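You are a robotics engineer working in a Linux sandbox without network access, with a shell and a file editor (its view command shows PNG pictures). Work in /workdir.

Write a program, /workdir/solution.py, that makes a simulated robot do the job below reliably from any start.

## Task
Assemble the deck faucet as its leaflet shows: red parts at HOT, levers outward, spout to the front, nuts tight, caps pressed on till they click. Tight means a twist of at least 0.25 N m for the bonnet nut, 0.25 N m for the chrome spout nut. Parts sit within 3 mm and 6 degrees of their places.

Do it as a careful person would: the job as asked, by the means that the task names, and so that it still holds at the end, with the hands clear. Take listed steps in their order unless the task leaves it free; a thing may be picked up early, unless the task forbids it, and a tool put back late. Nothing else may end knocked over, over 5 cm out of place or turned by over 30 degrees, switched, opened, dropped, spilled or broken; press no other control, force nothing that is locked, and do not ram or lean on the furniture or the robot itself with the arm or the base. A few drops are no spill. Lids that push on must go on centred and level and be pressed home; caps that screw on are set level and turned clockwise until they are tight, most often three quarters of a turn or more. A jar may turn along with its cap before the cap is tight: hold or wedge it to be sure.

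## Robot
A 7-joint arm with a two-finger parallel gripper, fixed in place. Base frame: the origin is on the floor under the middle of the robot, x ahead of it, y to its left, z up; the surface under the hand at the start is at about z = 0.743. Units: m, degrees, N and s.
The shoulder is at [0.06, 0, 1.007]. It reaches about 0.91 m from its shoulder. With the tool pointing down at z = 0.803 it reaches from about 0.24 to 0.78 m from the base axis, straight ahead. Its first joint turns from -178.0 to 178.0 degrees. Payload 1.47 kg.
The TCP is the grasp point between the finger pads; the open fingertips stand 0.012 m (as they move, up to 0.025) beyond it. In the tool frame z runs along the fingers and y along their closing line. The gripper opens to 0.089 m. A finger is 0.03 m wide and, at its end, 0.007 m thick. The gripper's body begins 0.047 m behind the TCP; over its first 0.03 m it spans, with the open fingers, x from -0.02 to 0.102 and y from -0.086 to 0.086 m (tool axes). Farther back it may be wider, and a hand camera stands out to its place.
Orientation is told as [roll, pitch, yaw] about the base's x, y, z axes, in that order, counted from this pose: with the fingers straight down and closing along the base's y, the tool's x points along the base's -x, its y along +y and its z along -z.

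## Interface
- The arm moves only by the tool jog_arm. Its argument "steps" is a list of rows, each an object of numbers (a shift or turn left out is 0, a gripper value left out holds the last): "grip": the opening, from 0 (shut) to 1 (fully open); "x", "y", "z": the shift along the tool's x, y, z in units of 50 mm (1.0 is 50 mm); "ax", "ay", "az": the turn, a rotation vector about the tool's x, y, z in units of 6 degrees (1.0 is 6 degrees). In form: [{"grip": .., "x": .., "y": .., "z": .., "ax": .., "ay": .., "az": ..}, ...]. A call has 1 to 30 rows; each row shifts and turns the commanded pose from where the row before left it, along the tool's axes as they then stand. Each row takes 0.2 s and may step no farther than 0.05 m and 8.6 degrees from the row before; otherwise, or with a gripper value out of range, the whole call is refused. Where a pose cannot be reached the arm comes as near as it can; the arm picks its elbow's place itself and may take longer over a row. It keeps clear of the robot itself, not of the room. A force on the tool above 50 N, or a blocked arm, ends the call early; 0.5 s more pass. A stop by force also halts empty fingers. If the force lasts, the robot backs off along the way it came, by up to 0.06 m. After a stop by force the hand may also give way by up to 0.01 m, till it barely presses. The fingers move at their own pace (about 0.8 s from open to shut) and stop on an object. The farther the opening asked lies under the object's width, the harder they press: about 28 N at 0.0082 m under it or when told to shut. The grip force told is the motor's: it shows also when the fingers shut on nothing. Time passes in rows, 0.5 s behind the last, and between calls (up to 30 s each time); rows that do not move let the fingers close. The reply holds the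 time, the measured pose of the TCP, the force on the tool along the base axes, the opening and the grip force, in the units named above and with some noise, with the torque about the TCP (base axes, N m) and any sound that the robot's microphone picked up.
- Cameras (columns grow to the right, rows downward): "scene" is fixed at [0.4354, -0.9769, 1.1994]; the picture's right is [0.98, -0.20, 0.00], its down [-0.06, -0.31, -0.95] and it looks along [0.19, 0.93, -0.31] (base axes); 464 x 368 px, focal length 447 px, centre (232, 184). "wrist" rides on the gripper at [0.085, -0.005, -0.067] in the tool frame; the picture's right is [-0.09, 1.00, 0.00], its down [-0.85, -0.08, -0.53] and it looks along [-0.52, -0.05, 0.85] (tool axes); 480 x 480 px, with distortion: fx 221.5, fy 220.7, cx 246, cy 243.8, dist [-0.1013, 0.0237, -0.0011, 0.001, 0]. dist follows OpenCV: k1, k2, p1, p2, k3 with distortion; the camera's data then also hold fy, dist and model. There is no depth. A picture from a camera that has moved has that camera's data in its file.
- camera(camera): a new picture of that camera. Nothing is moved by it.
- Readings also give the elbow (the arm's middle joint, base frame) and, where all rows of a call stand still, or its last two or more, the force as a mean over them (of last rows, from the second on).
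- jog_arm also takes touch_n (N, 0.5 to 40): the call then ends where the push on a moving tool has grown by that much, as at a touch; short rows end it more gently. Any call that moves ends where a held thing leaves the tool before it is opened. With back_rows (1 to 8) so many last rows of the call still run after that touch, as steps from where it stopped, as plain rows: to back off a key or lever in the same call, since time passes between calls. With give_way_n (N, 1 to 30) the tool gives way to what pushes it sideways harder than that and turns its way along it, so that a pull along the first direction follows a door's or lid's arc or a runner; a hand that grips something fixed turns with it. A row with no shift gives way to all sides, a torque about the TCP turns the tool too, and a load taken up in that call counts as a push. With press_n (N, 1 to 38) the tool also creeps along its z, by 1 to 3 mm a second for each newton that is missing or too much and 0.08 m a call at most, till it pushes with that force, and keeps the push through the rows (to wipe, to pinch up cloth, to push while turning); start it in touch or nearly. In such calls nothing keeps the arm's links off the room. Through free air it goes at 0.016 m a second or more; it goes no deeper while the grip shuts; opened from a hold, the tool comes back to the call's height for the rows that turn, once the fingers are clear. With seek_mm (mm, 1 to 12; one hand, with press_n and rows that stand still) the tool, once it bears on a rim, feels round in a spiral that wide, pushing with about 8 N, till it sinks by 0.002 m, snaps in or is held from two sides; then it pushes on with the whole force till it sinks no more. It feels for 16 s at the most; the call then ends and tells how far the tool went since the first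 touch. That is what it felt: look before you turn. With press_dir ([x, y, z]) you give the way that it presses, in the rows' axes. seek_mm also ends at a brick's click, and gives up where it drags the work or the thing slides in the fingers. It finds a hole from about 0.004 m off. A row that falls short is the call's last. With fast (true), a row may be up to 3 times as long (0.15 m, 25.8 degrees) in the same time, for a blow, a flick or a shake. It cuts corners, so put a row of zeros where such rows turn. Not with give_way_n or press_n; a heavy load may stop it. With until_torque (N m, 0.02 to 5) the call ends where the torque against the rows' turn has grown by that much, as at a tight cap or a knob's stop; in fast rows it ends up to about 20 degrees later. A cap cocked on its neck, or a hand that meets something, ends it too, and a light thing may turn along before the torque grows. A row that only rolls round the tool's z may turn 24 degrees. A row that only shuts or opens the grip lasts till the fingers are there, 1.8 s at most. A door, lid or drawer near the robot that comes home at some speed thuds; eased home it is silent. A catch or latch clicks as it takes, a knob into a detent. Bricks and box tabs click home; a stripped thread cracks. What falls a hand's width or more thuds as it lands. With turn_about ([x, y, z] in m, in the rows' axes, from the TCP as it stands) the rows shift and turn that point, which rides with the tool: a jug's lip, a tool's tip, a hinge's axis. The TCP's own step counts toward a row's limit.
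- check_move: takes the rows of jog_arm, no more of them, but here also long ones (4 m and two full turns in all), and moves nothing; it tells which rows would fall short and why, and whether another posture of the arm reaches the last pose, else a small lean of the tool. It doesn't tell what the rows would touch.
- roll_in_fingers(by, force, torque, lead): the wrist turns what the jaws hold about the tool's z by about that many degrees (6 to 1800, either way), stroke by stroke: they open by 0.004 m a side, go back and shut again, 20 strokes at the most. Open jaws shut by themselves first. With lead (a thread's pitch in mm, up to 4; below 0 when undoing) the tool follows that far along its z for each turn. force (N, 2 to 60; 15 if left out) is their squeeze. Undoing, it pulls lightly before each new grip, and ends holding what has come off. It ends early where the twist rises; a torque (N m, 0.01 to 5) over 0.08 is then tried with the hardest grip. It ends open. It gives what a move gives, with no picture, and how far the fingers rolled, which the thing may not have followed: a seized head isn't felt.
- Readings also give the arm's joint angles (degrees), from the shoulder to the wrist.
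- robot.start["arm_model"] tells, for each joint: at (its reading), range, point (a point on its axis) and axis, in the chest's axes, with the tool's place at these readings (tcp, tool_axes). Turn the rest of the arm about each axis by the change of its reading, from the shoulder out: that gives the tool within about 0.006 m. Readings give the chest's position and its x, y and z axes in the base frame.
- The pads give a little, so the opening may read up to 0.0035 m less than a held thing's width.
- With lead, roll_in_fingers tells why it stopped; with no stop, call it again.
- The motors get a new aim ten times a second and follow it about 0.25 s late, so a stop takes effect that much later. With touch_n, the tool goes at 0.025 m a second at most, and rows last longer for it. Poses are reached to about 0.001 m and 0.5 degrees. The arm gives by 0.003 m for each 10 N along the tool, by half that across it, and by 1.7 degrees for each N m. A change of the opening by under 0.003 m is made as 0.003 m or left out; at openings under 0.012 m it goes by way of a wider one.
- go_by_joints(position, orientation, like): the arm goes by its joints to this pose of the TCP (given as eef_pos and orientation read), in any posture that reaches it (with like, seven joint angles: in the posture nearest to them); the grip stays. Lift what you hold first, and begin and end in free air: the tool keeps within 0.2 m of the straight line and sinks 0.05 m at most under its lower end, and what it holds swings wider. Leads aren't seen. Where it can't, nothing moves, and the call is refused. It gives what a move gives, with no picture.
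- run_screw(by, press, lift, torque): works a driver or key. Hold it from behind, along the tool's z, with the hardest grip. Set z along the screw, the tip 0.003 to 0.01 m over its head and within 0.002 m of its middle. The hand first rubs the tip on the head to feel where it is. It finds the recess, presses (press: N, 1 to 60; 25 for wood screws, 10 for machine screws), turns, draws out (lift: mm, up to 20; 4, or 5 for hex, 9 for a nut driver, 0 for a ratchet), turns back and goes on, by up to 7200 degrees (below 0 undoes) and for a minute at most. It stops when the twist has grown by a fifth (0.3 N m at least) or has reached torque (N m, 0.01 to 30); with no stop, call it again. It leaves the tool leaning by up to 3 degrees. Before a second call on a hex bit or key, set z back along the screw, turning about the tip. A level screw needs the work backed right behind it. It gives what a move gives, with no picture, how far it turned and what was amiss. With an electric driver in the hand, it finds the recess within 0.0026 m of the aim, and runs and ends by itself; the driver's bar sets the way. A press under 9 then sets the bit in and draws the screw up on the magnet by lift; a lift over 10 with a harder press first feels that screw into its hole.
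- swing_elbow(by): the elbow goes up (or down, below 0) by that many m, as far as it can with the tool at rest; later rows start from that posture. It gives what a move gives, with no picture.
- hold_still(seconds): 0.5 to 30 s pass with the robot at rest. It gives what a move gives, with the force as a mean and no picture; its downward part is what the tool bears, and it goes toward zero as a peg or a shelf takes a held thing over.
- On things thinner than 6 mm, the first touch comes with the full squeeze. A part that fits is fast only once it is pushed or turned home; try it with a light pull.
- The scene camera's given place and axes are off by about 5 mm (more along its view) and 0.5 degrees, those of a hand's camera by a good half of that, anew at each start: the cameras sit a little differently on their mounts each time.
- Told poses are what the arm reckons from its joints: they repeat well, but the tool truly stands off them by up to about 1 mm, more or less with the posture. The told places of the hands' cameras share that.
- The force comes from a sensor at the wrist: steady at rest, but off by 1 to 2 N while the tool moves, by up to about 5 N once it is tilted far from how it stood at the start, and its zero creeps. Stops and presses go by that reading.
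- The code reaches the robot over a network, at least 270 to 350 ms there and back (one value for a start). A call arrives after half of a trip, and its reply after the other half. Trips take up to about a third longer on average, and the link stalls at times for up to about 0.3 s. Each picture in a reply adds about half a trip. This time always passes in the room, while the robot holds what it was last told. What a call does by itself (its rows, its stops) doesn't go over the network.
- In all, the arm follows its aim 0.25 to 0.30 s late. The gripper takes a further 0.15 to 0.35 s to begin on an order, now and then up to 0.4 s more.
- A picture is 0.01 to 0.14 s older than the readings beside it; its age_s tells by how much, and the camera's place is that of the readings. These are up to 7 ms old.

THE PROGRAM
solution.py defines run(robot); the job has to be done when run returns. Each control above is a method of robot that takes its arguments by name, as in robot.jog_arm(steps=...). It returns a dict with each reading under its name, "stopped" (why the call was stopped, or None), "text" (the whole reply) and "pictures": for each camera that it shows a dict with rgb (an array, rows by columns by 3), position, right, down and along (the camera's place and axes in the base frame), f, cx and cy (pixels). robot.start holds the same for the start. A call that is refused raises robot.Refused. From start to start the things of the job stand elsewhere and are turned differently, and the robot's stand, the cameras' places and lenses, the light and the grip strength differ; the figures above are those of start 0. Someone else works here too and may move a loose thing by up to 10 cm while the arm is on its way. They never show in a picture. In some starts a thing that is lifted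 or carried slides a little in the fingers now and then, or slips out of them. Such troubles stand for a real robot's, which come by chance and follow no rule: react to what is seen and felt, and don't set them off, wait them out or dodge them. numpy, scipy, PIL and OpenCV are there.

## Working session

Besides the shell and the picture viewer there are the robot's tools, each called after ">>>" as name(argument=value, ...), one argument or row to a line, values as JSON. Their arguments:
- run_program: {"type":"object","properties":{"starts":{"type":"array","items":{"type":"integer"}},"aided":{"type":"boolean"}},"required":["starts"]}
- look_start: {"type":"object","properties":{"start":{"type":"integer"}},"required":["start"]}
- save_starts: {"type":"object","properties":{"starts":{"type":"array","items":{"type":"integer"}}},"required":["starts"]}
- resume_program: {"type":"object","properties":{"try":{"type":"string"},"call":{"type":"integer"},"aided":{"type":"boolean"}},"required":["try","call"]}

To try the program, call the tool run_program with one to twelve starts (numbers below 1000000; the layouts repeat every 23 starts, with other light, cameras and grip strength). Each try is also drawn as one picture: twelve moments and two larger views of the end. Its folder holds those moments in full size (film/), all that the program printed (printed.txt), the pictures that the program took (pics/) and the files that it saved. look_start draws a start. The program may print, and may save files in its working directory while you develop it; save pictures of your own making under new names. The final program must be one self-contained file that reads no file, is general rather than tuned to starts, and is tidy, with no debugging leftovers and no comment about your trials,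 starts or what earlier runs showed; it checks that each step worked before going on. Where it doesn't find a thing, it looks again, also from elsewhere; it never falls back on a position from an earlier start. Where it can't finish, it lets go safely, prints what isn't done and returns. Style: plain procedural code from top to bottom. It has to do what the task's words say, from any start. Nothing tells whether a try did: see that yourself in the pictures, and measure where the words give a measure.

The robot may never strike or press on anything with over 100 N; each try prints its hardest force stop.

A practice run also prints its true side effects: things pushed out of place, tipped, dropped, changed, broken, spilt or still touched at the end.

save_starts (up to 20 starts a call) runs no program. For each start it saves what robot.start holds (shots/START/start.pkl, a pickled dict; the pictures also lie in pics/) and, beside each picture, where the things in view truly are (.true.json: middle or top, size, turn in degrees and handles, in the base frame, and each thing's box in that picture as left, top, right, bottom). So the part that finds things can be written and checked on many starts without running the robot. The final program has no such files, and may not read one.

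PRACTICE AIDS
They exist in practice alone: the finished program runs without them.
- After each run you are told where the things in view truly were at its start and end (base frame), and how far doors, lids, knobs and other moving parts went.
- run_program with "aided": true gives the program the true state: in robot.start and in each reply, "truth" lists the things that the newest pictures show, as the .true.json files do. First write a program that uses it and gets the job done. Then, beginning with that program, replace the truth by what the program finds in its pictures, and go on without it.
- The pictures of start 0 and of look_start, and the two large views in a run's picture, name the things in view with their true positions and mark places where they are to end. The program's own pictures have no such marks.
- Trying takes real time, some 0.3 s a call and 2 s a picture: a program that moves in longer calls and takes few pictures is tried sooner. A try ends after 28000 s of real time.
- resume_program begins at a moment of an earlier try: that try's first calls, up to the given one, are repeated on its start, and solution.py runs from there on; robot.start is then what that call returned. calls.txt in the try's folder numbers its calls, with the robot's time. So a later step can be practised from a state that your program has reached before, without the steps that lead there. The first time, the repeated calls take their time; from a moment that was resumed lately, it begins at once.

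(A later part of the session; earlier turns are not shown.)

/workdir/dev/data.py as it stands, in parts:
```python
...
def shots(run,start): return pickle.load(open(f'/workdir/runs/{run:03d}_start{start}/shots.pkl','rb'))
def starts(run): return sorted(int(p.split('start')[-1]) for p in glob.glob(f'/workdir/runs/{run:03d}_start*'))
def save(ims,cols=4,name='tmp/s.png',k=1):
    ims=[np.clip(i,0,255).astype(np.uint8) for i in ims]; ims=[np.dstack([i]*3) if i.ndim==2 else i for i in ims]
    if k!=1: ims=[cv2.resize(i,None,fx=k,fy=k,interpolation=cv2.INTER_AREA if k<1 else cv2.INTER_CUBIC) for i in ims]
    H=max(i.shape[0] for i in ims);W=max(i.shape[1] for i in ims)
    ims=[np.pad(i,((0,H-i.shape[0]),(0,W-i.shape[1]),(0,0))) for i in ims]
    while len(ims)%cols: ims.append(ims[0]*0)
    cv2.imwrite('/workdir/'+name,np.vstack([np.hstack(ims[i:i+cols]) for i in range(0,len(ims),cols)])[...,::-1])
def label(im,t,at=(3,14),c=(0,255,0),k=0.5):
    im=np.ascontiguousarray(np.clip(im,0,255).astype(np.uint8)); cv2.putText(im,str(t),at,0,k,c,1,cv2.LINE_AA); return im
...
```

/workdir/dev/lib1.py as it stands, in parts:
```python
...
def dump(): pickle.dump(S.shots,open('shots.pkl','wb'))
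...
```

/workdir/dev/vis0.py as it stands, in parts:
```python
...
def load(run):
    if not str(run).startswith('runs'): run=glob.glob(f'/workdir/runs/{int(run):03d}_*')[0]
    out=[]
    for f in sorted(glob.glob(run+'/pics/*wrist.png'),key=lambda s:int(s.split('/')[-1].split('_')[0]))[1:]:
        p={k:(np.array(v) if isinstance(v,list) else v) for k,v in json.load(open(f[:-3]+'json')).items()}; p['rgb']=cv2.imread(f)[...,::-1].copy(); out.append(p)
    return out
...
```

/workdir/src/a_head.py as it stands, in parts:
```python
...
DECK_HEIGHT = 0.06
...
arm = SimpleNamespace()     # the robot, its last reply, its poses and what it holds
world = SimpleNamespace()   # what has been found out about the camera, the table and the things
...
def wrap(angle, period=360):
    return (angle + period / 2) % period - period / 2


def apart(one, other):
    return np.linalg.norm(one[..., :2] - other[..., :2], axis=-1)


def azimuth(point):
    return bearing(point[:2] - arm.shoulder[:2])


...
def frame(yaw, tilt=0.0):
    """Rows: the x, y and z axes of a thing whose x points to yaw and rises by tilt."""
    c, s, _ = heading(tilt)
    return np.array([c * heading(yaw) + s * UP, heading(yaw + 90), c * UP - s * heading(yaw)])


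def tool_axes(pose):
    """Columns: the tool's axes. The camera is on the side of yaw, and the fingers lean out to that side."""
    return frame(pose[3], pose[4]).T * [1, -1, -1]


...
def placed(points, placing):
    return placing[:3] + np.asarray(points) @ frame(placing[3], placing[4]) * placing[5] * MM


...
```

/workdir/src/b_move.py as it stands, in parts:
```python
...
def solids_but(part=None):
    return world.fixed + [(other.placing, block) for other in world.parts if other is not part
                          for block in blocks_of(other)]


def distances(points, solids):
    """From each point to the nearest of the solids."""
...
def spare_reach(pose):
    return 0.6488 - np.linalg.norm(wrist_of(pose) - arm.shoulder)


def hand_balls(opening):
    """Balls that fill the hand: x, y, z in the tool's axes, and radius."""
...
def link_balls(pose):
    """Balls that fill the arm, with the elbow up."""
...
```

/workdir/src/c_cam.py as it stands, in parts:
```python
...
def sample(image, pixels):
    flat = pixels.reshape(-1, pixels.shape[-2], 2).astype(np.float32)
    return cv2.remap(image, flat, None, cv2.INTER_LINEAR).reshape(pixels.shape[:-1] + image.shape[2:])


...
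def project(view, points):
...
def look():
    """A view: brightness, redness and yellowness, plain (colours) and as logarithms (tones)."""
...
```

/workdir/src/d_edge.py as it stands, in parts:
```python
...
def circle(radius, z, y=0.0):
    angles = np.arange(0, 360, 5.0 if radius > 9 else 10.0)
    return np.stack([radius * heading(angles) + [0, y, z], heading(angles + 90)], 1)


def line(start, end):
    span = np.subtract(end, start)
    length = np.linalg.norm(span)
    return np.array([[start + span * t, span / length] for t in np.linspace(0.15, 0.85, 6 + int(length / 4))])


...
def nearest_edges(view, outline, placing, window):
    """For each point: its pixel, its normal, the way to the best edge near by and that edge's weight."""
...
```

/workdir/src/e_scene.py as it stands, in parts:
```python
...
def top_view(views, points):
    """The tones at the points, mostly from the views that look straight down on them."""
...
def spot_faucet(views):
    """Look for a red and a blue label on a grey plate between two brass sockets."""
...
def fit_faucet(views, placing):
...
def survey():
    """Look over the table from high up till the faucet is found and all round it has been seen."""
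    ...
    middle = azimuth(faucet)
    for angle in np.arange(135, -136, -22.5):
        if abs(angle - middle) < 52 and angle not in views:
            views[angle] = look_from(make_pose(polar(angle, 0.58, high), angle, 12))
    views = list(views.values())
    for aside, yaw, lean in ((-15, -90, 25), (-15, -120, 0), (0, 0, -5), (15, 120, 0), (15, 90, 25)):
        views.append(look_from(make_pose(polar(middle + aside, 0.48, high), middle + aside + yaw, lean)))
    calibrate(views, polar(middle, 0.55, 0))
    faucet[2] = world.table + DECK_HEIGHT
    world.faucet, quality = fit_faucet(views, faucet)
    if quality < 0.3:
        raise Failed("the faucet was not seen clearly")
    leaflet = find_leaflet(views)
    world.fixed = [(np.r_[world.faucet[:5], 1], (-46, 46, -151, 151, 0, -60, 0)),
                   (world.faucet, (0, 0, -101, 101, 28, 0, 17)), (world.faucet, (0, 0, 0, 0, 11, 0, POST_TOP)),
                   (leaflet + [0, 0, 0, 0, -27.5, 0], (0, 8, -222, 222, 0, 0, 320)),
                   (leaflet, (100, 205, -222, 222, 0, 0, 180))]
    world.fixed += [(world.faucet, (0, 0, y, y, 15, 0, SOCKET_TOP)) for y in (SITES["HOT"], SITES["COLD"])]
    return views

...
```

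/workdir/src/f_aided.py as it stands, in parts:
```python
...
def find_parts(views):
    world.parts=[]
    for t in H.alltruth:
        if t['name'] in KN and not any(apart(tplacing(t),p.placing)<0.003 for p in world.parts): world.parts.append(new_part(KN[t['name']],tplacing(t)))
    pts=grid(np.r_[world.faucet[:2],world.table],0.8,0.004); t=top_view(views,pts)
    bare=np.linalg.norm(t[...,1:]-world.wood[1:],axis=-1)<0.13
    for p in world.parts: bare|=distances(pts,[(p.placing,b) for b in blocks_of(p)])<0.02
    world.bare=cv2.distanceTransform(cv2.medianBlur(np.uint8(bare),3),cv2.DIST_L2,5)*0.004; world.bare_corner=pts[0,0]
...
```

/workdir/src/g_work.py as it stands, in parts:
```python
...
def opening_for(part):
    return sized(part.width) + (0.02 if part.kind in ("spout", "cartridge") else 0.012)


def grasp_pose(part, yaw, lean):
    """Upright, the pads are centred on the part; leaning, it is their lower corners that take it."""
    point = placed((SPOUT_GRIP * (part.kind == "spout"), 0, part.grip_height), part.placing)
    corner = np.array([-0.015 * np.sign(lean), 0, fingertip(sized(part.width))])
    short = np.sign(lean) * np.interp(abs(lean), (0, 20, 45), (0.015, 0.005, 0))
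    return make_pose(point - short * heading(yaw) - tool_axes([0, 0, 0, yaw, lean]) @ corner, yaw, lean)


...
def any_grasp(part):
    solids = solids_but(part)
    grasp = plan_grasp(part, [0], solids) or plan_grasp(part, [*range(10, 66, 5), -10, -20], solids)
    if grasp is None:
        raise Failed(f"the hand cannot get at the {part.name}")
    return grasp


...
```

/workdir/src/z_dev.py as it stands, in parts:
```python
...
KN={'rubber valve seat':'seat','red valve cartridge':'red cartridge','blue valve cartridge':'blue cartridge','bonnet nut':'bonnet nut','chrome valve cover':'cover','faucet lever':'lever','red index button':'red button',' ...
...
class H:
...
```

```bash
cd /workdir && cat tmp/a.py; cat dev/data.py; ls runs | tail -20; du -sh runs; df -h . | tail -1
```

```text
import sys; sys.path.insert(0,'dev')
from data import *
exec(open('solution.py').read())
class Fake:
    def camera(s,camera): return dict(pictures=dict(wrist=s.k['pic']))
arm.robot=Fake(); arm.shoulder=np.array([0.06,0,1.007]); arm.held=None
def view_of(k):
    arm.robot.k=k; arm.at=k['p']; arm.axes=k['R']; arm.opening=k['opening'] if 'opening' in k else k['r']['opening']; v=look(); v.rgb=k['pic']['rgb']; return v
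straighten=lambda p:0
for s in starts(16):
    S=shots(16,s); world.mount, world.table, world.fixed, world.parts = np.zeros(6), 0.743, [], []
    it=iter(S[3:13]+S[:3]); look_from=lambda p,o=None:view_of(next(it))
    t=time.time(); V=survey(); t1=time.time()-t
    H.alltruth=[t for k in S for t in k['truth']]; find_parts(V); out=[]
    for p in world.parts:
        try:
            y,l=any_grasp(p); P=grasp_pose(p,y,l); c=clearances([P],opening_for(p),solids_but(p))[0]
            if l or c<0.008: out.append('%s tw%d l%d c%d sp%d'%(p.name,P[3]-azimuth(P),l,c*1000,spare_reach(P)*1000))
        except Failed as e: out.append('FAIL '+p.name)
    print(s,round(t1,1),round(time.time()-t-t1,1),round(world.table,4),world.faucet[2:],out)
import glob,pickle,numpy as np,cv2,sys,time
np.set_printoptions(precision=4,suppress=True,linewidth=220)
def shots(run,start): return pickle.load(open(f'/workdir/runs/{run:03d}_start{start}/shots.pkl','rb'))
def starts(run): return sorted(int(p.split('start')[-1]) for p in glob.glob(f'/workdir/runs/{run:03d}_start*'))
def save(ims,cols=4,name='tmp/s.png',k=1):
    ims=[np.clip(i,0,255).astype(np.uint8) for i in ims]; ims=[np.dstack([i]*3) if i.ndim==2 else i for i in ims]
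    if k!=1: ims=[cv2.resize(i,None,fx=k,fy=k,interpolation=cv2.INTER_AREA if k<1 else cv2.INTER_CUBIC) for i in ims]
    H=max(i.shape[0] for i in ims);W=max(i.shape[1] for i in ims)
    ims=[np.pad(i,((0,H-i.shape[0]),(0,W-i.shape[1]),(0,0))) for i in ims]
    while len(ims)%cols: ims.append(ims[0]*0)
    cv2.imwrite('/workdir/'+name,np.vstack([np.hstack(ims[i:i+cols]) for i in range(0,len(ims),cols)])[...,::-1])
def label(im,t,at=(3,14),c=(0,255,0),k=0.5):
    im=np.ascontiguousarray(np.clip(im,0,255).astype(np.uint8)); cv2.putText(im,str(t),at,0,k,c,1,cv2.LINE_AA); return im
KN={'rubber valve seat':'seat','red valve cartridge':'red cartridge','blue valve cartridge':'blue cartridge','bonnet nut':'bonnet nut','chrome valve cover':'cover','faucet lever':'lever','red index button':'red button','blue index button':'blue button','white bearing ring':'ring','swing spout':'spout','chrome spout nut':'spout nut','black dome cap':'cap'}
def uu(a): return np.array([np.cos(np.radians(a)),np.sin(np.radians(a)),0])
def tpart(t):
    k=KN[t['name']]; c=np.r_[t['centre'][:2],t['foot_top_z'][0]]; y=t['yaw']
    if k=='lever': c=c-(t['size'][0]-t['size'][1])/2*uu(y)
    if k=='spout': y=y-90; c=c-(t['size'][1]-t['size'][0])/2*uu(y)
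    return dict(kind=k,at=c,yaw=y,tilt=t['tilt'],size=t['size'])
def tparts(S):
    T={}
    for k in S:
        for t in k['truth'] or []:
            if t['name'] in KN: T[(t['name'],tuple(np.round(t['centre'],2)))]=tpart(t)
    return sorted(T.values(),key=lambda t:list(KN.values()).index(t['kind']))
009_start3
009_start5
010_start0
011_start0
012_start0
013_start0
014_start0
015_start0
016_start1
016_start10
016_start11
016_start12
016_start2
016_start3
016_start4
016_start5
016_start6
016_start7
016_start8
016_start9
409M	runs
/dev/vda        252G  1.8G   80G   3% /
```

View /workdir/start0/pics/000_wrist.png

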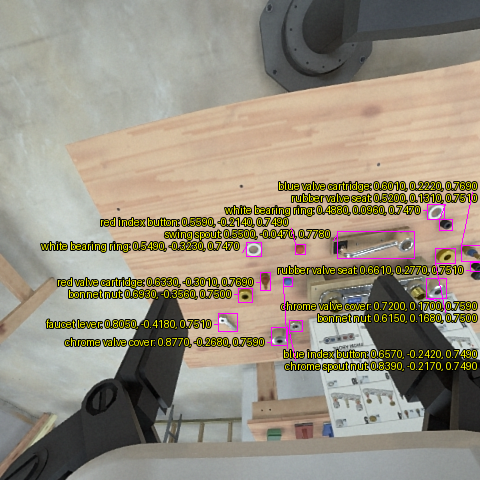

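```bash
cd /workdir && python - <<'E'
import re
s=open('src/e_scene.py').read()
s=s.replace("""    faucet[2] = world.table + DECK_HEIGHT
    world.faucet, quality = fit_faucet(views, faucet)
    if quality < 0.3:
""","""    faucet = spot_faucet(views)
    world.faucet, quality = (None, 0) if faucet is None else fit_faucet(views, faucet)
    if quality < 0.3:
""")
open('src/e_scene.py','w').write(s)
E
cat > dev/build.sh <<'E'
#!/bin/bash
# usage: build.sh aided|dev|final
cd /workdir/src
case $1 in
aided) cat a_head.py b_move.py c_cam.py d_edge.py e_scene.py f_aided.py g_work.py z_dev.py > ../solution.py;;
dev) cat a_head.py b_move.py c_cam.py d_edge.py e_scene.py f_parts.py g_work.py z_dev.py > ../solution.py;;
final) cat a_head.py b_move.py c_cam.py d_edge.py e_scene.py f_parts.py g_work.py > ../solution.py;;
esac
E
chmod +x dev/build.sh; dev/build.sh aided
cat > dev/off.py <<'E'
import sys; sys.path.insert(0,'/workdir/dev')
from data import *
exec(open('/workdir/solution.py').read())
class Fake:
    def camera(s,camera): return dict(pictures=dict(wrist=s.k['pic']))
arm.robot=Fake(); arm.shoulder=np.array([0.06,0,1.007]); arm.held=None
def view_of(k):
    arm.robot.k=k; arm.at=k['p']; arm.axes=k['R']; arm.opening=k['opening'] if 'opening' in k else k['r']['opening']; v=look(); v.rgb=k['pic']['rgb']; return v
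straighten=lambda p:0
E
cat > tmp/a.py <<'E'
exec(open('dev/off.py').read())
W={}
for s in starts(16):
    S=shots(16,s); world.mount, world.table, world.fixed, world.parts = np.zeros(6), 0.743, [], []
    it=iter(S[3:13]+S[:3]); look_from=lambda p,o=None:view_of(next(it))
    V=survey()
    H.alltruth=[t for k in S for t in k['truth']]; find_parts(V); out=[]
    W[s]=dict(vars(world))
    T={t['name']:t for t in H.alltruth if t['name'] not in KN}
    if s==1: print([(k,t['size']) for k,t in T.items()])
    for p in world.parts:
        try: any_grasp(p)
        except Failed as e: out.append('FAIL %s %s r%.3f'%(p.name,(frame(world.faucet[3])@(p.placing[:3]-world.faucet[:3])*1000).round(),apart(p.placing,arm.shoulder)))
    print(s,round(world.table,4),world.faucet[2:],'az',azimuth(world.faucet).round(),out)
pickle.dump(W,open('tmp/w16.pkl','wb'))
E
python tmp/a.py
```

```text
[]
1 0.7398 [  0.8    -15.0271   0.       0.9623] az -22.0 ['FAIL bonnet nut [ 65. 112. -60.] r0.675']
2 0.7308 [   0.7916 -171.2464    0.        1.0862] az -2.0 ['FAIL lever [ 63. 413. -61.] r0.731', 'FAIL blue button [-77. 343. -61.] r0.792']
3 0.7379 [ 0.7987 -8.5117  0.      1.068 ] az -16.0 []
4 0.7355 [0.7956 1.0066 0.     0.9524] az -8.0 []
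5 0.7405 [ 0.8007 -7.4464  0.      1.0066] az -17.0 ['FAIL seat [ -61. -130.  -60.] r0.593', 'FAIL cap [  60. -104.  -60.] r0.698']
6 0.7341 [ 0.794  12.7344  0.      1.0113] az 7.0 ['FAIL ring [-58.  63. -60.] r0.549']
7 0.7364 [0.7963 6.2646 0.     0.9931] az -3.0 []
8 0.7375 [  0.7976 -10.5783   0.       0.9939] az -20.0 []
9 0.7505 [  0.8104 -12.6586   0.       0.9829] az -20.0 []
10 0.7389 [0.7996 2.1967 0.     1.0664] az -6.0 []
11 0.7364 [ 0.7964 -2.8489  0.      1.0049] az -12.0 []
12 0.7498 [  0.8105 -31.3232   0.       1.0588] az -41.0 ['FAIL cap [ -65. -130.  -61.] r0.594']
```

```bash
cd /workdir && rm -f tmp/s.png && cat > tmp/b.py <<'E'
exec(open('dev/off.py').read())
W=pickle.load(open('tmp/w16.pkl','rb')); ims=[]
for s,ks in ((5,(6,8,12)),(6,(5,8,12)),(1,(6,8,12))):
    S=shots(16,s); vars(world).update(W[s])
    for k in ks:
        v=view_of(S[k]); K=3
        c=project(v,world.faucet[:3]).astype(int); x0,y0=max(0,c[0]-90),max(0,c[1]-60)
        im=cv2.resize(v.rgb[y0:y0+120,x0:x0+180],None,fx=K,fy=K,interpolation=cv2.INTER_CUBIC)
        for z in (0,-60):
            for q in project(v,placed([(46*i,151*j,z) for i in (1,-1) for j in (1,-1)],np.r_[world.faucet[:5],1])):
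                cv2.circle(im,tuple(((q-[x0,y0]+.5)*K).astype(int).tolist()),2,(0,255,0) if z==0 else (255,0,255),-1)
        ims.append(im)
save(ims,3)
E
python tmp/b.py
```

```text
(no output)
```

View /workdir/tmp/s.png

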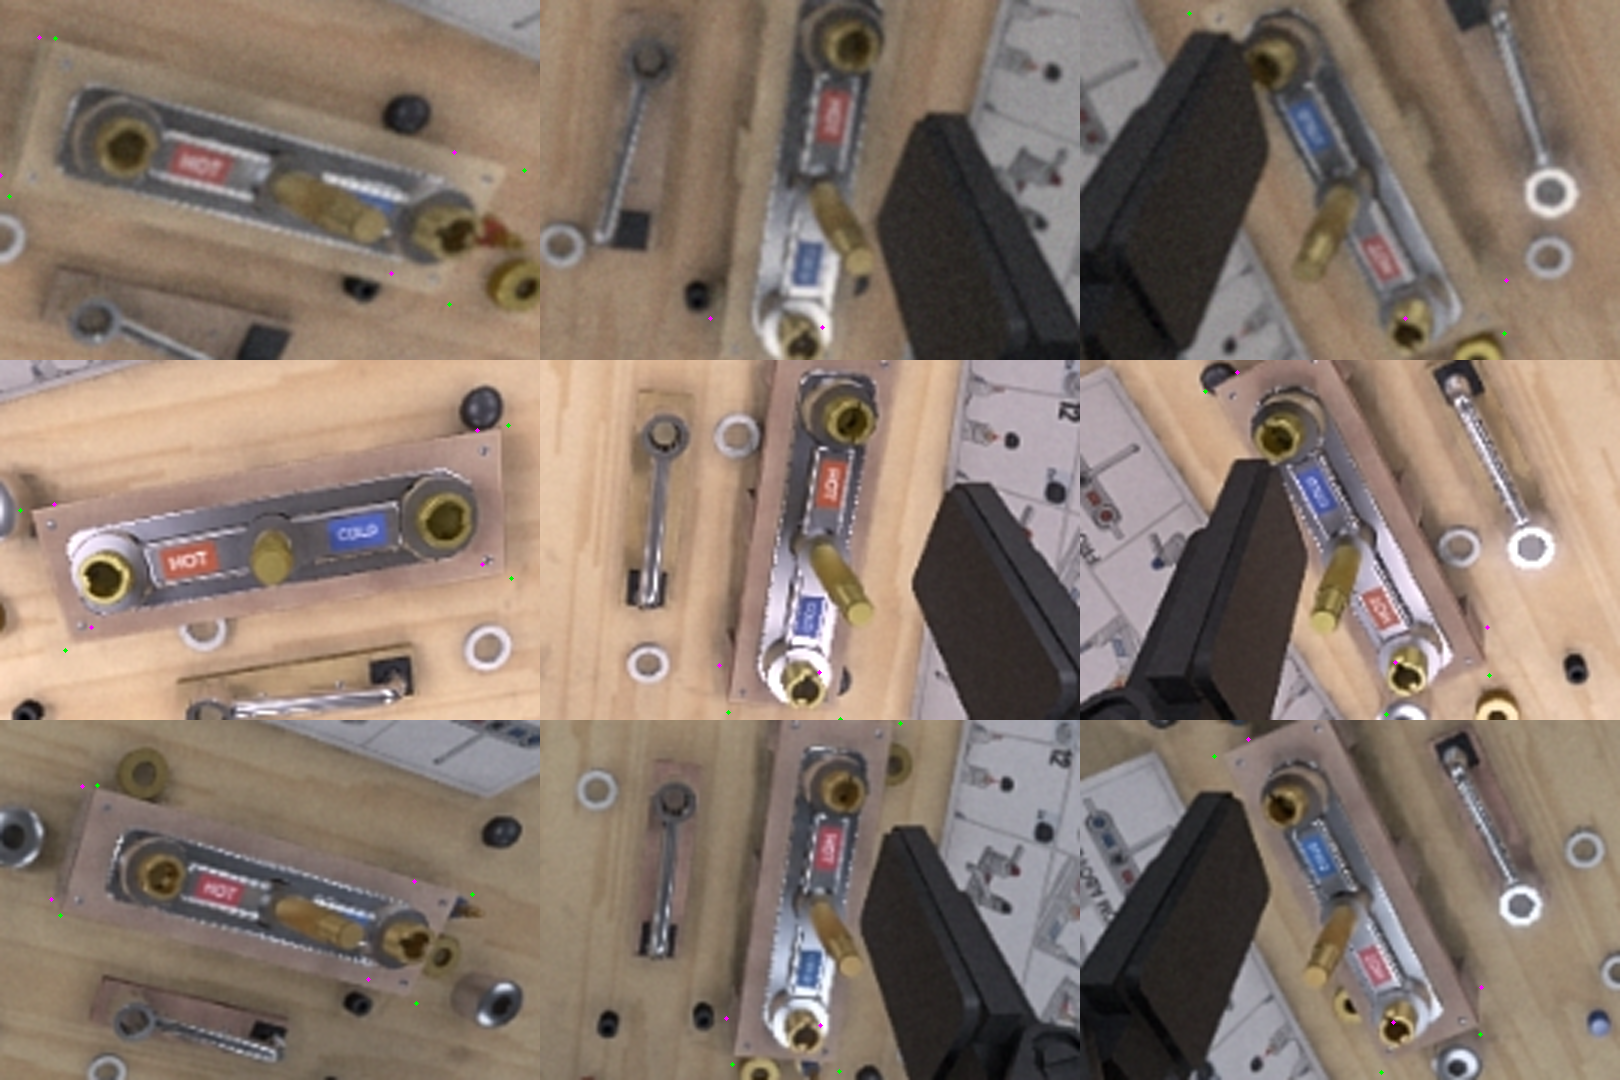

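```bash
cd /workdir && rm -f tmp/s.png && cat > tmp/b.py <<'E'
exec(open('dev/off.py').read())
W=pickle.load(open('tmp/w16.pkl','rb')); ims=[]
for s in starts(16):
    S=shots(16,s); vars(world).update(W[s]); V=[view_of(k) for k in S[3:13]]
    P=np.r_[world.faucet[:5],1]
    def sc(L):
        t=0
        for v in V:
            px,n,w,wt=nearest_edges(v,L,P,1); f=sample(v.free,px)>.99; t+=(wt*np.exp(-.5*(w/.6)**2)*f).sum()
        return t
    xs=np.arange(30,48,.5); a=[sc(np.concatenate([line((x,-130,0),(x,130,0)),line((-x,-130,0),(-x,130,0))])) for x in xs]
    ys=np.arange(132,160,.5); b=[sc(np.concatenate([line((-33,y,0),(33,y,0)),line((-33,-y,0),(33,-y,0))])) for y in ys]
    print(s,round(world.faucet[5],3),xs[np.argmax(a)],ys[np.argmax(b)],(xs[np.argmax(a)]/world.faucet[5]).round(1),(ys[np.argmax(b)]/world.faucet[5]).round(1))
    if s in (6,2,3,9):
        for k in (0,3,7):
            v=view_of(S[k]); c=project(v,world.faucet[:3]).astype(int); x0,y0=np.clip(c[0]-60,0,360),np.clip(c[1]-45,0,390)
            ims.append(cv2.resize(v.rgb[y0:y0+90,x0:x0+120],None,fx=3,fy=3,interpolation=cv2.INTER_CUBIC))
        p=S[-1]['pic']; d=world.faucet[:3]-p['position']; c=(np.array([d@p['right'],d@p['down']])/(d@p['along'])*p['f']+[p['cx'],p['cy']]).astype(int)
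        ims.append(cv2.resize(p['rgb'][c[1]-45:c[1]+45,c[0]-60:c[0]+60],None,fx=3,fy=3,interpolation=cv2.INTER_CUBIC))
save(ims,4)
E
python tmp/b.py
```

```text
1 0.962 45.0 151.5 46.8 157.4
2 1.086 30.0 140.5 27.6 129.3
3 1.068 30.0 138.5 28.1 129.7
4 0.952 45.0 151.0 47.2 158.5
5 1.007 30.0 151.5 29.8 150.5
6 1.011 30.0 132.0 29.7 130.5
7 0.993 44.5 151.5 44.8 152.6
8 0.994 30.0 157.5 30.2 158.5
9 0.983 44.5 152.5 45.3 155.2
10 1.066 30.0 137.5 28.1 128.9
11 1.005 30.0 132.0 29.9 131.4
12 1.059 30.0 136.5 28.3 128.9
```

View /workdir/tmp/s.png

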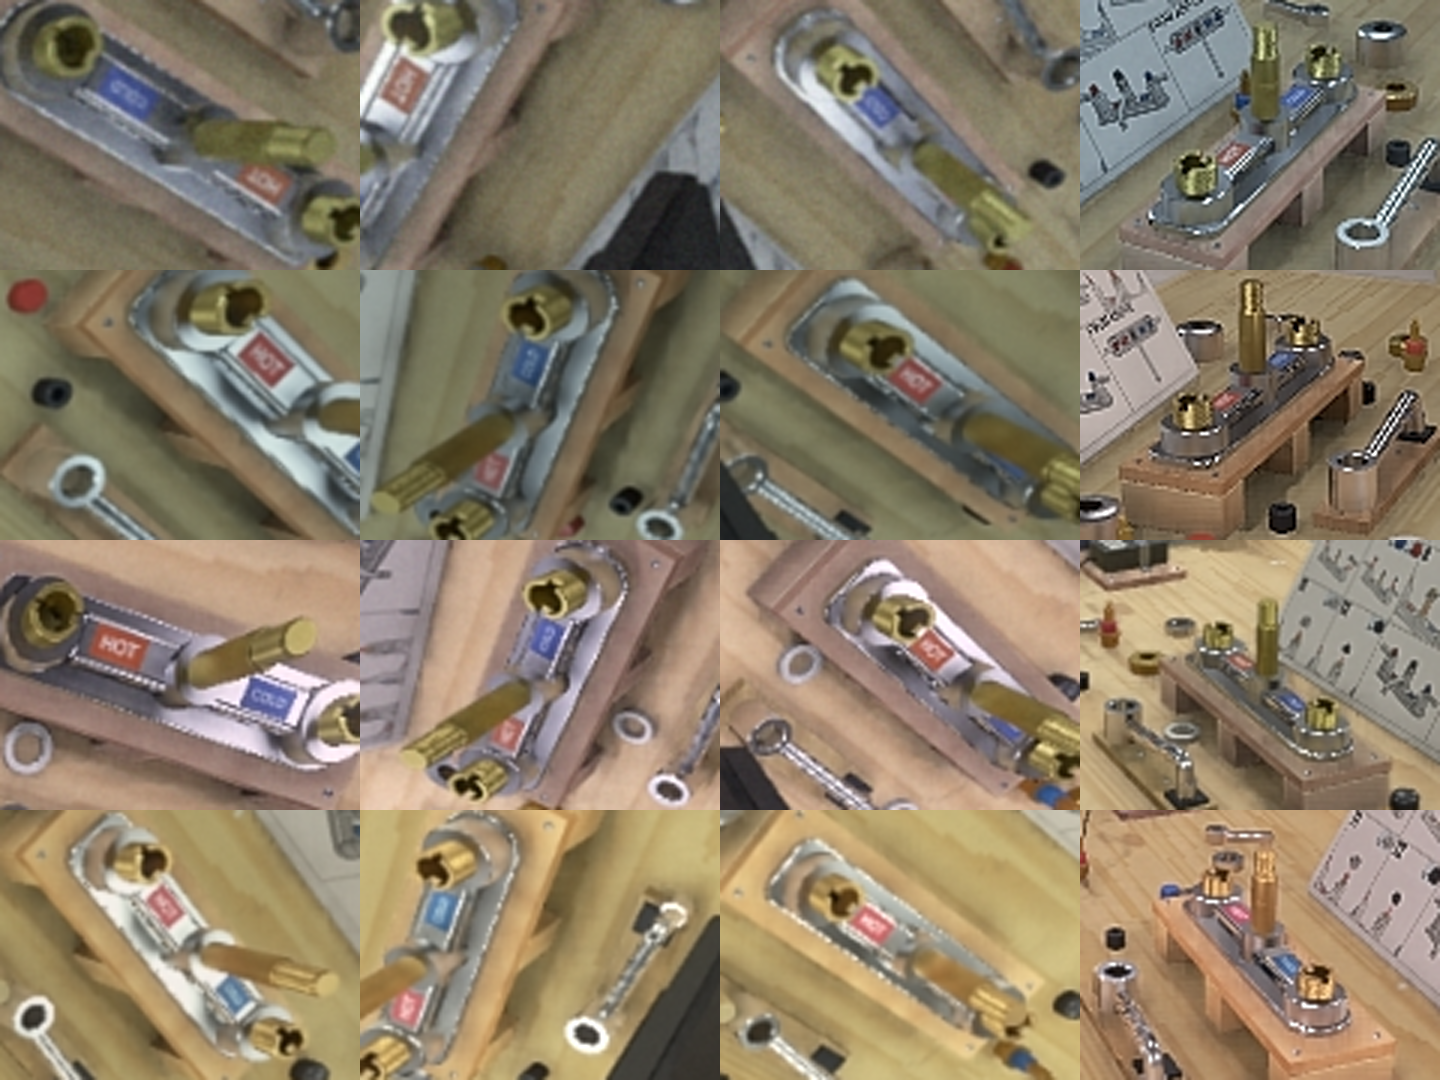

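```bash
cd /workdir && rm -f tmp/s.png && cat > tmp/b.py <<'E'
exec(open('dev/off.py').read())
W=pickle.load(open('tmp/w16.pkl','rb')); ims=[]
for s in starts(16):
    S=shots(16,s); vars(world).update(W[s]); V=[view_of(k) for k in S[3:13]]
    P=np.r_[world.faucet[:5],1]
    X,Y=np.meshgrid(np.arange(70,-70.1,-2/3),np.arange(170,-170.1,-2/3),indexing='ij'); pts=placed(np.stack([X,Y,0*X],-1),P)
    for v in V: v.tones=np.float32(v.rgb)
    im=top_view(V,pts)*1.2
    for x in (-45,45):
        for y in (-150,150): 
            c=(int((170-y)*1.5),int((70-x)*1.5)); im=label(im,s); cv2.circle(im,c,1,(0,255,0),-1)
    ims.append(im)
save(ims,3)
E
python tmp/b.py
```

```text
(no output)
```

View /workdir/tmp/s.png

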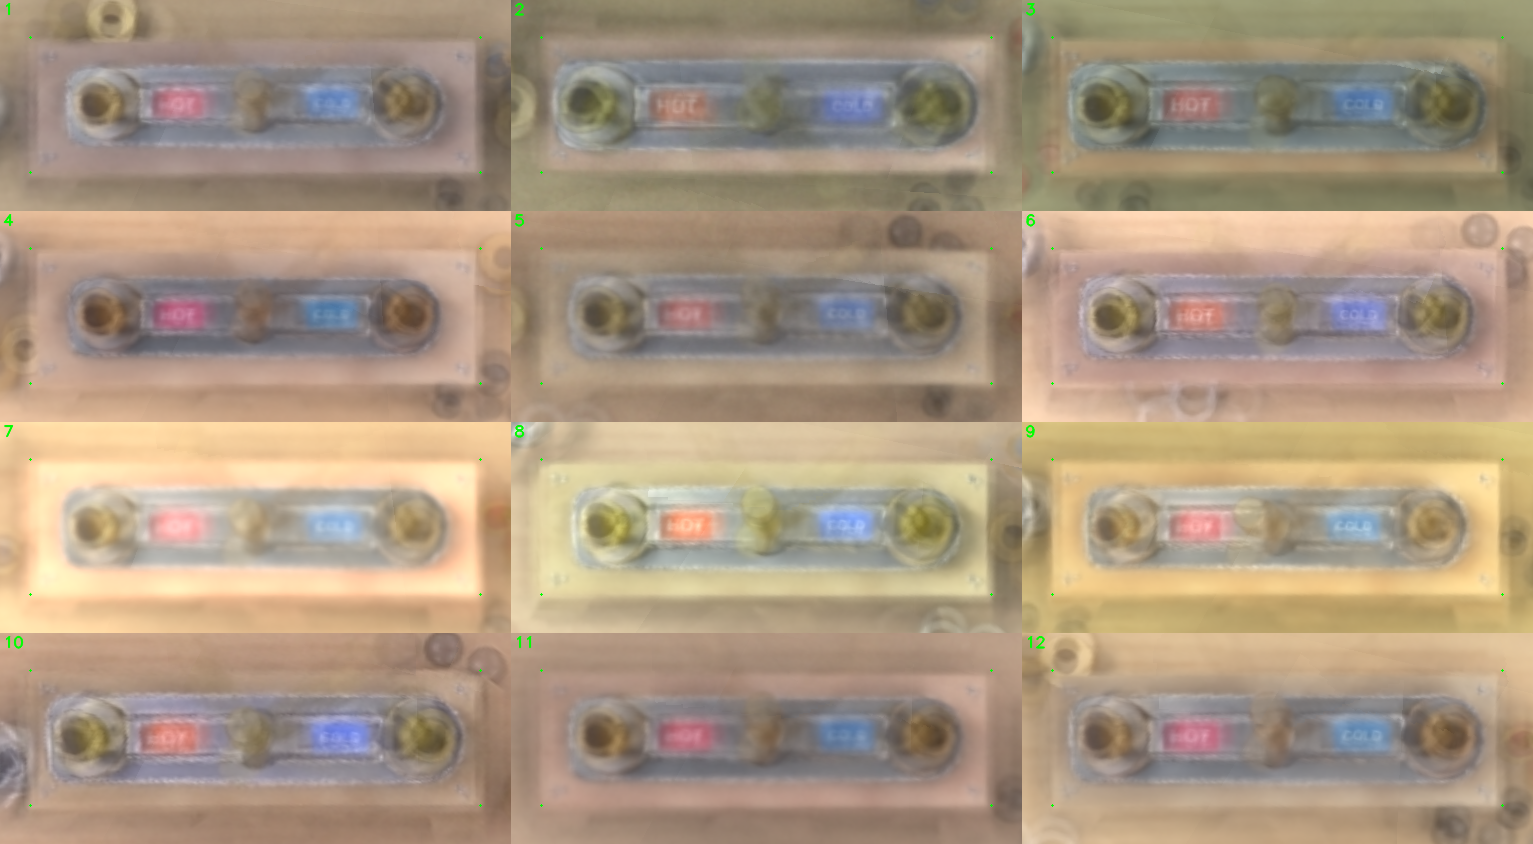

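```bash
cd /workdir && rm -f tmp/s.png && cat > tmp/b.py <<'E'
exec(open('dev/off.py').read())
W=pickle.load(open('tmp/w16.pkl','rb')); vars(world).update(W[2])
print(world.fixed[3])
for p in world.parts:
    print(p.name,azimuth(p.placing).round(),apart(p.placing,arm.shoulder).round(3),wrap(p.placing[3]-azimuth(p.placing)).round(),end='; ')
for p in world.parts:
    try: any_grasp(p)
    except Failed:
        print('\n',p.name)
        for l in range(0,81,10):
          for tw in (0,30):
            P=grasp_pose(p,azimuth(p.placing)+tw,l); h=hand_balls(opening_for(p)); L=link_balls(P); S=solids_but(p)
            print(l,tw,'spare',round(spare_reach(P),3),'hand',(distances(P[:3]+h[:,:3]@tool_axes(P).T,S)-h[:,3]).min().round(3),'link',(distances(L[:,:3],S)-L[:,3]).round(3))
S=shots(16,2); save([S[-1]['pic']['rgb'],S[6]['pic']['rgb']],2,k=1.5)
E
python tmp/b.py
```

```text
(array([   0.5116,   -0.0287,    0.7308, -173.6914,  -27.5   ,    1.0288]), (0, 8, -222, 222, 0, 0, 320))
seat -18.0 0.725 92.0; red cartridge -26.0 0.686 148.0; cover -24.0 0.587 108.0; lever -37.0 0.731 -164.0; ring -15.0 0.781 117.0; seat 10.0 0.646 80.0; blue cartridge 10.0 0.492 25.0; cover 29.0 0.583 50.0; lever 39.0 0.513 136.0; ring 10.0 0.722 101.0; spout -6.0 0.718 105.0; bonnet nut -19.0 0.647 119.0; red button 18.0 0.526 69.0; bonnet nut 20.0 0.61 60.0; blue button -26.0 0.792 124.0; spout nut 25.0 0.725 67.0; 
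 lever
0 0 spare -0.006 hand 0.078 link [ 0.019 -0.017 -0.05  -0.029  0.015  0.063  0.111  0.158  0.161  0.165]
0 30 spare -0.006 hand 0.073 link [ 0.019 -0.017 -0.05  -0.029  0.015  0.063  0.111  0.158  0.161  0.165]
10 0 spare 0.035 hand 0.075 link [ 0.066  0.031  0.001 -0.016  0.002  0.038  0.076  0.115  0.118  0.122]
10 30 spare 0.029 hand 0.075 link [ 0.063  0.029 -0.001 -0.021  0.002  0.041  0.081  0.122  0.122  0.132]
20 0 spare 0.072 hand 0.071 link [ 0.097  0.059  0.023 -0.01  -0.017  0.007  0.038  0.071  0.075  0.082]
20 30 spare 0.061 hand 0.077 link [ 0.096  0.059  0.023 -0.011 -0.02   0.015  0.052  0.089  0.084  0.105]
30 0 spare 0.105 hand 0.066 link [ 0.112  0.071  0.03  -0.011 -0.038 -0.025 -0.     0.028  0.03   0.046]
30 30 spare 0.09 hand 0.08 link [ 0.114  0.074  0.035 -0.004 -0.035 -0.006  0.027  0.06   0.048  0.084]
40 0 spare 0.13 hand 0.057 link [ 0.112  0.068  0.024 -0.02  -0.052 -0.052 -0.033 -0.008 -0.011  0.023]
40 30 spare 0.112 hand 0.083 link [ 0.12   0.079  0.038 -0.003 -0.037 -0.017  0.012  0.04   0.018  0.07 ]
50 0 spare 0.144 hand 0.013 link [ 0.099  0.054  0.01  -0.028 -0.033 -0.035 -0.048 -0.025 -0.047  0.006]
50 30 spare 0.128 hand 0.087 link [ 0.117  0.076  0.035 -0.003 -0.022 -0.014  0.002  0.027 -0.002  0.057]
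60 0 spare 0.146 hand -0.019 link [ 0.075  0.031 -0.006 -0.015 -0.024 -0.052 -0.052 -0.04  -0.033 -0.007]
60 30 spare 0.137 hand 0.09 link [ 0.111  0.07   0.03  -0.001 -0.008 -0.018 -0.008  0.016 -0.012  0.045]
70 0 spare 0.136 hand -0.035 link [ 0.045  0.009 -0.002 -0.021 -0.052 -0.052 -0.052 -0.047 -0.033 -0.014]
70 30 spare 0.141 hand 0.087 link [ 0.104  0.064  0.027  0.004 -0.001 -0.032 -0.011  0.012 -0.017  0.04 ]
80 0 spare 0.151 hand -0.045 link [ 0.108  0.063  0.018 -0.023 -0.034 -0.036 -0.051 -0.029 -0.046  0.003]
80 30 spare 0.139 hand 0.084 link [ 0.096  0.058  0.027  0.016 -0.02  -0.03  -0.008  0.014 -0.014  0.042]

 blue button
0 0 spare -0.068 hand 0.08 link [-0.015 -0.052 -0.008  0.037  0.082  0.127  0.166  0.166  0.17   0.17 ]
0 30 spare -0.068 hand 0.067 link [-0.015 -0.052 -0.008  0.037  0.082  0.127  0.166  0.166  0.17   0.17 ]
10 0 spare -0.027 hand 0.075 link [-0.012 -0.052 -0.021  0.019  0.059  0.099  0.141  0.15   0.147  0.154]
10 30 spare -0.032 hand 0.06 link [-0.009 -0.048 -0.024  0.016  0.056  0.096  0.14   0.152  0.153  0.16 ]
20 0 spare 0.01 hand 0.062 link [-0.005 -0.038 -0.017  0.014  0.045  0.077  0.108  0.132  0.118  0.133]
20 30 spare -0.0 hand 0.053 link [-0.    -0.035 -0.042 -0.007  0.029  0.064  0.104  0.137  0.135  0.141]
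30 0 spare 0.044 hand 0.044 link [ 0.035 -0.002 -0.017  0.004  0.028  0.051  0.075  0.099  0.089  0.088]
30 30 spare 0.029 hand 0.04 link [ 0.026 -0.011 -0.031 -0.007  0.017  0.042  0.072  0.105  0.118  0.103]
40 0 spare 0.069 hand 0.026 link [ 0.045  0.004 -0.025 -0.011  0.006  0.024  0.041  0.059  0.065  0.045]
40 30 spare 0.052 hand 0.025 link [ 0.043  0.003 -0.032 -0.022 -0.003  0.016  0.039  0.067  0.08   0.069]
50 0 spare 0.085 hand 0.007 link [ 0.039 -0.006 -0.041 -0.028 -0.016 -0.004  0.009  0.021  0.038  0.005]
50 30 spare 0.068 hand 0.01 link [ 0.047  0.004 -0.037 -0.036 -0.021 -0.007  0.011  0.035  0.048  0.042]
60 0 spare 0.089 hand -0.01 link [ 0.019 -0.028 -0.052 -0.046 -0.038 -0.03  -0.022 -0.013  0.008 -0.03 ]
60 30 spare 0.078 hand -0.002 link [ 0.044 -0.    -0.044 -0.048 -0.036 -0.025 -0.012  0.009  0.023  0.023]
70 0 spare 0.081 hand -0.02 link [-0.008 -0.036 -0.041 -0.047 -0.052 -0.052 -0.049 -0.043 -0.022 -0.043]
70 30 spare 0.083 hand -0.004 link [ 0.038 -0.006 -0.046 -0.052 -0.048 -0.039 -0.028 -0.008  0.004  0.015]
80 0 spare 0.091 hand -0.028 link [ 0.049  0.004 -0.035 -0.027 -0.015 -0.002  0.01   0.022  0.043  0.005]
80 30 spare 0.082 hand -0.002 link [ 0.03  -0.012 -0.035 -0.042 -0.049 -0.052 -0.039 -0.015 -0.016  0.018]
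```

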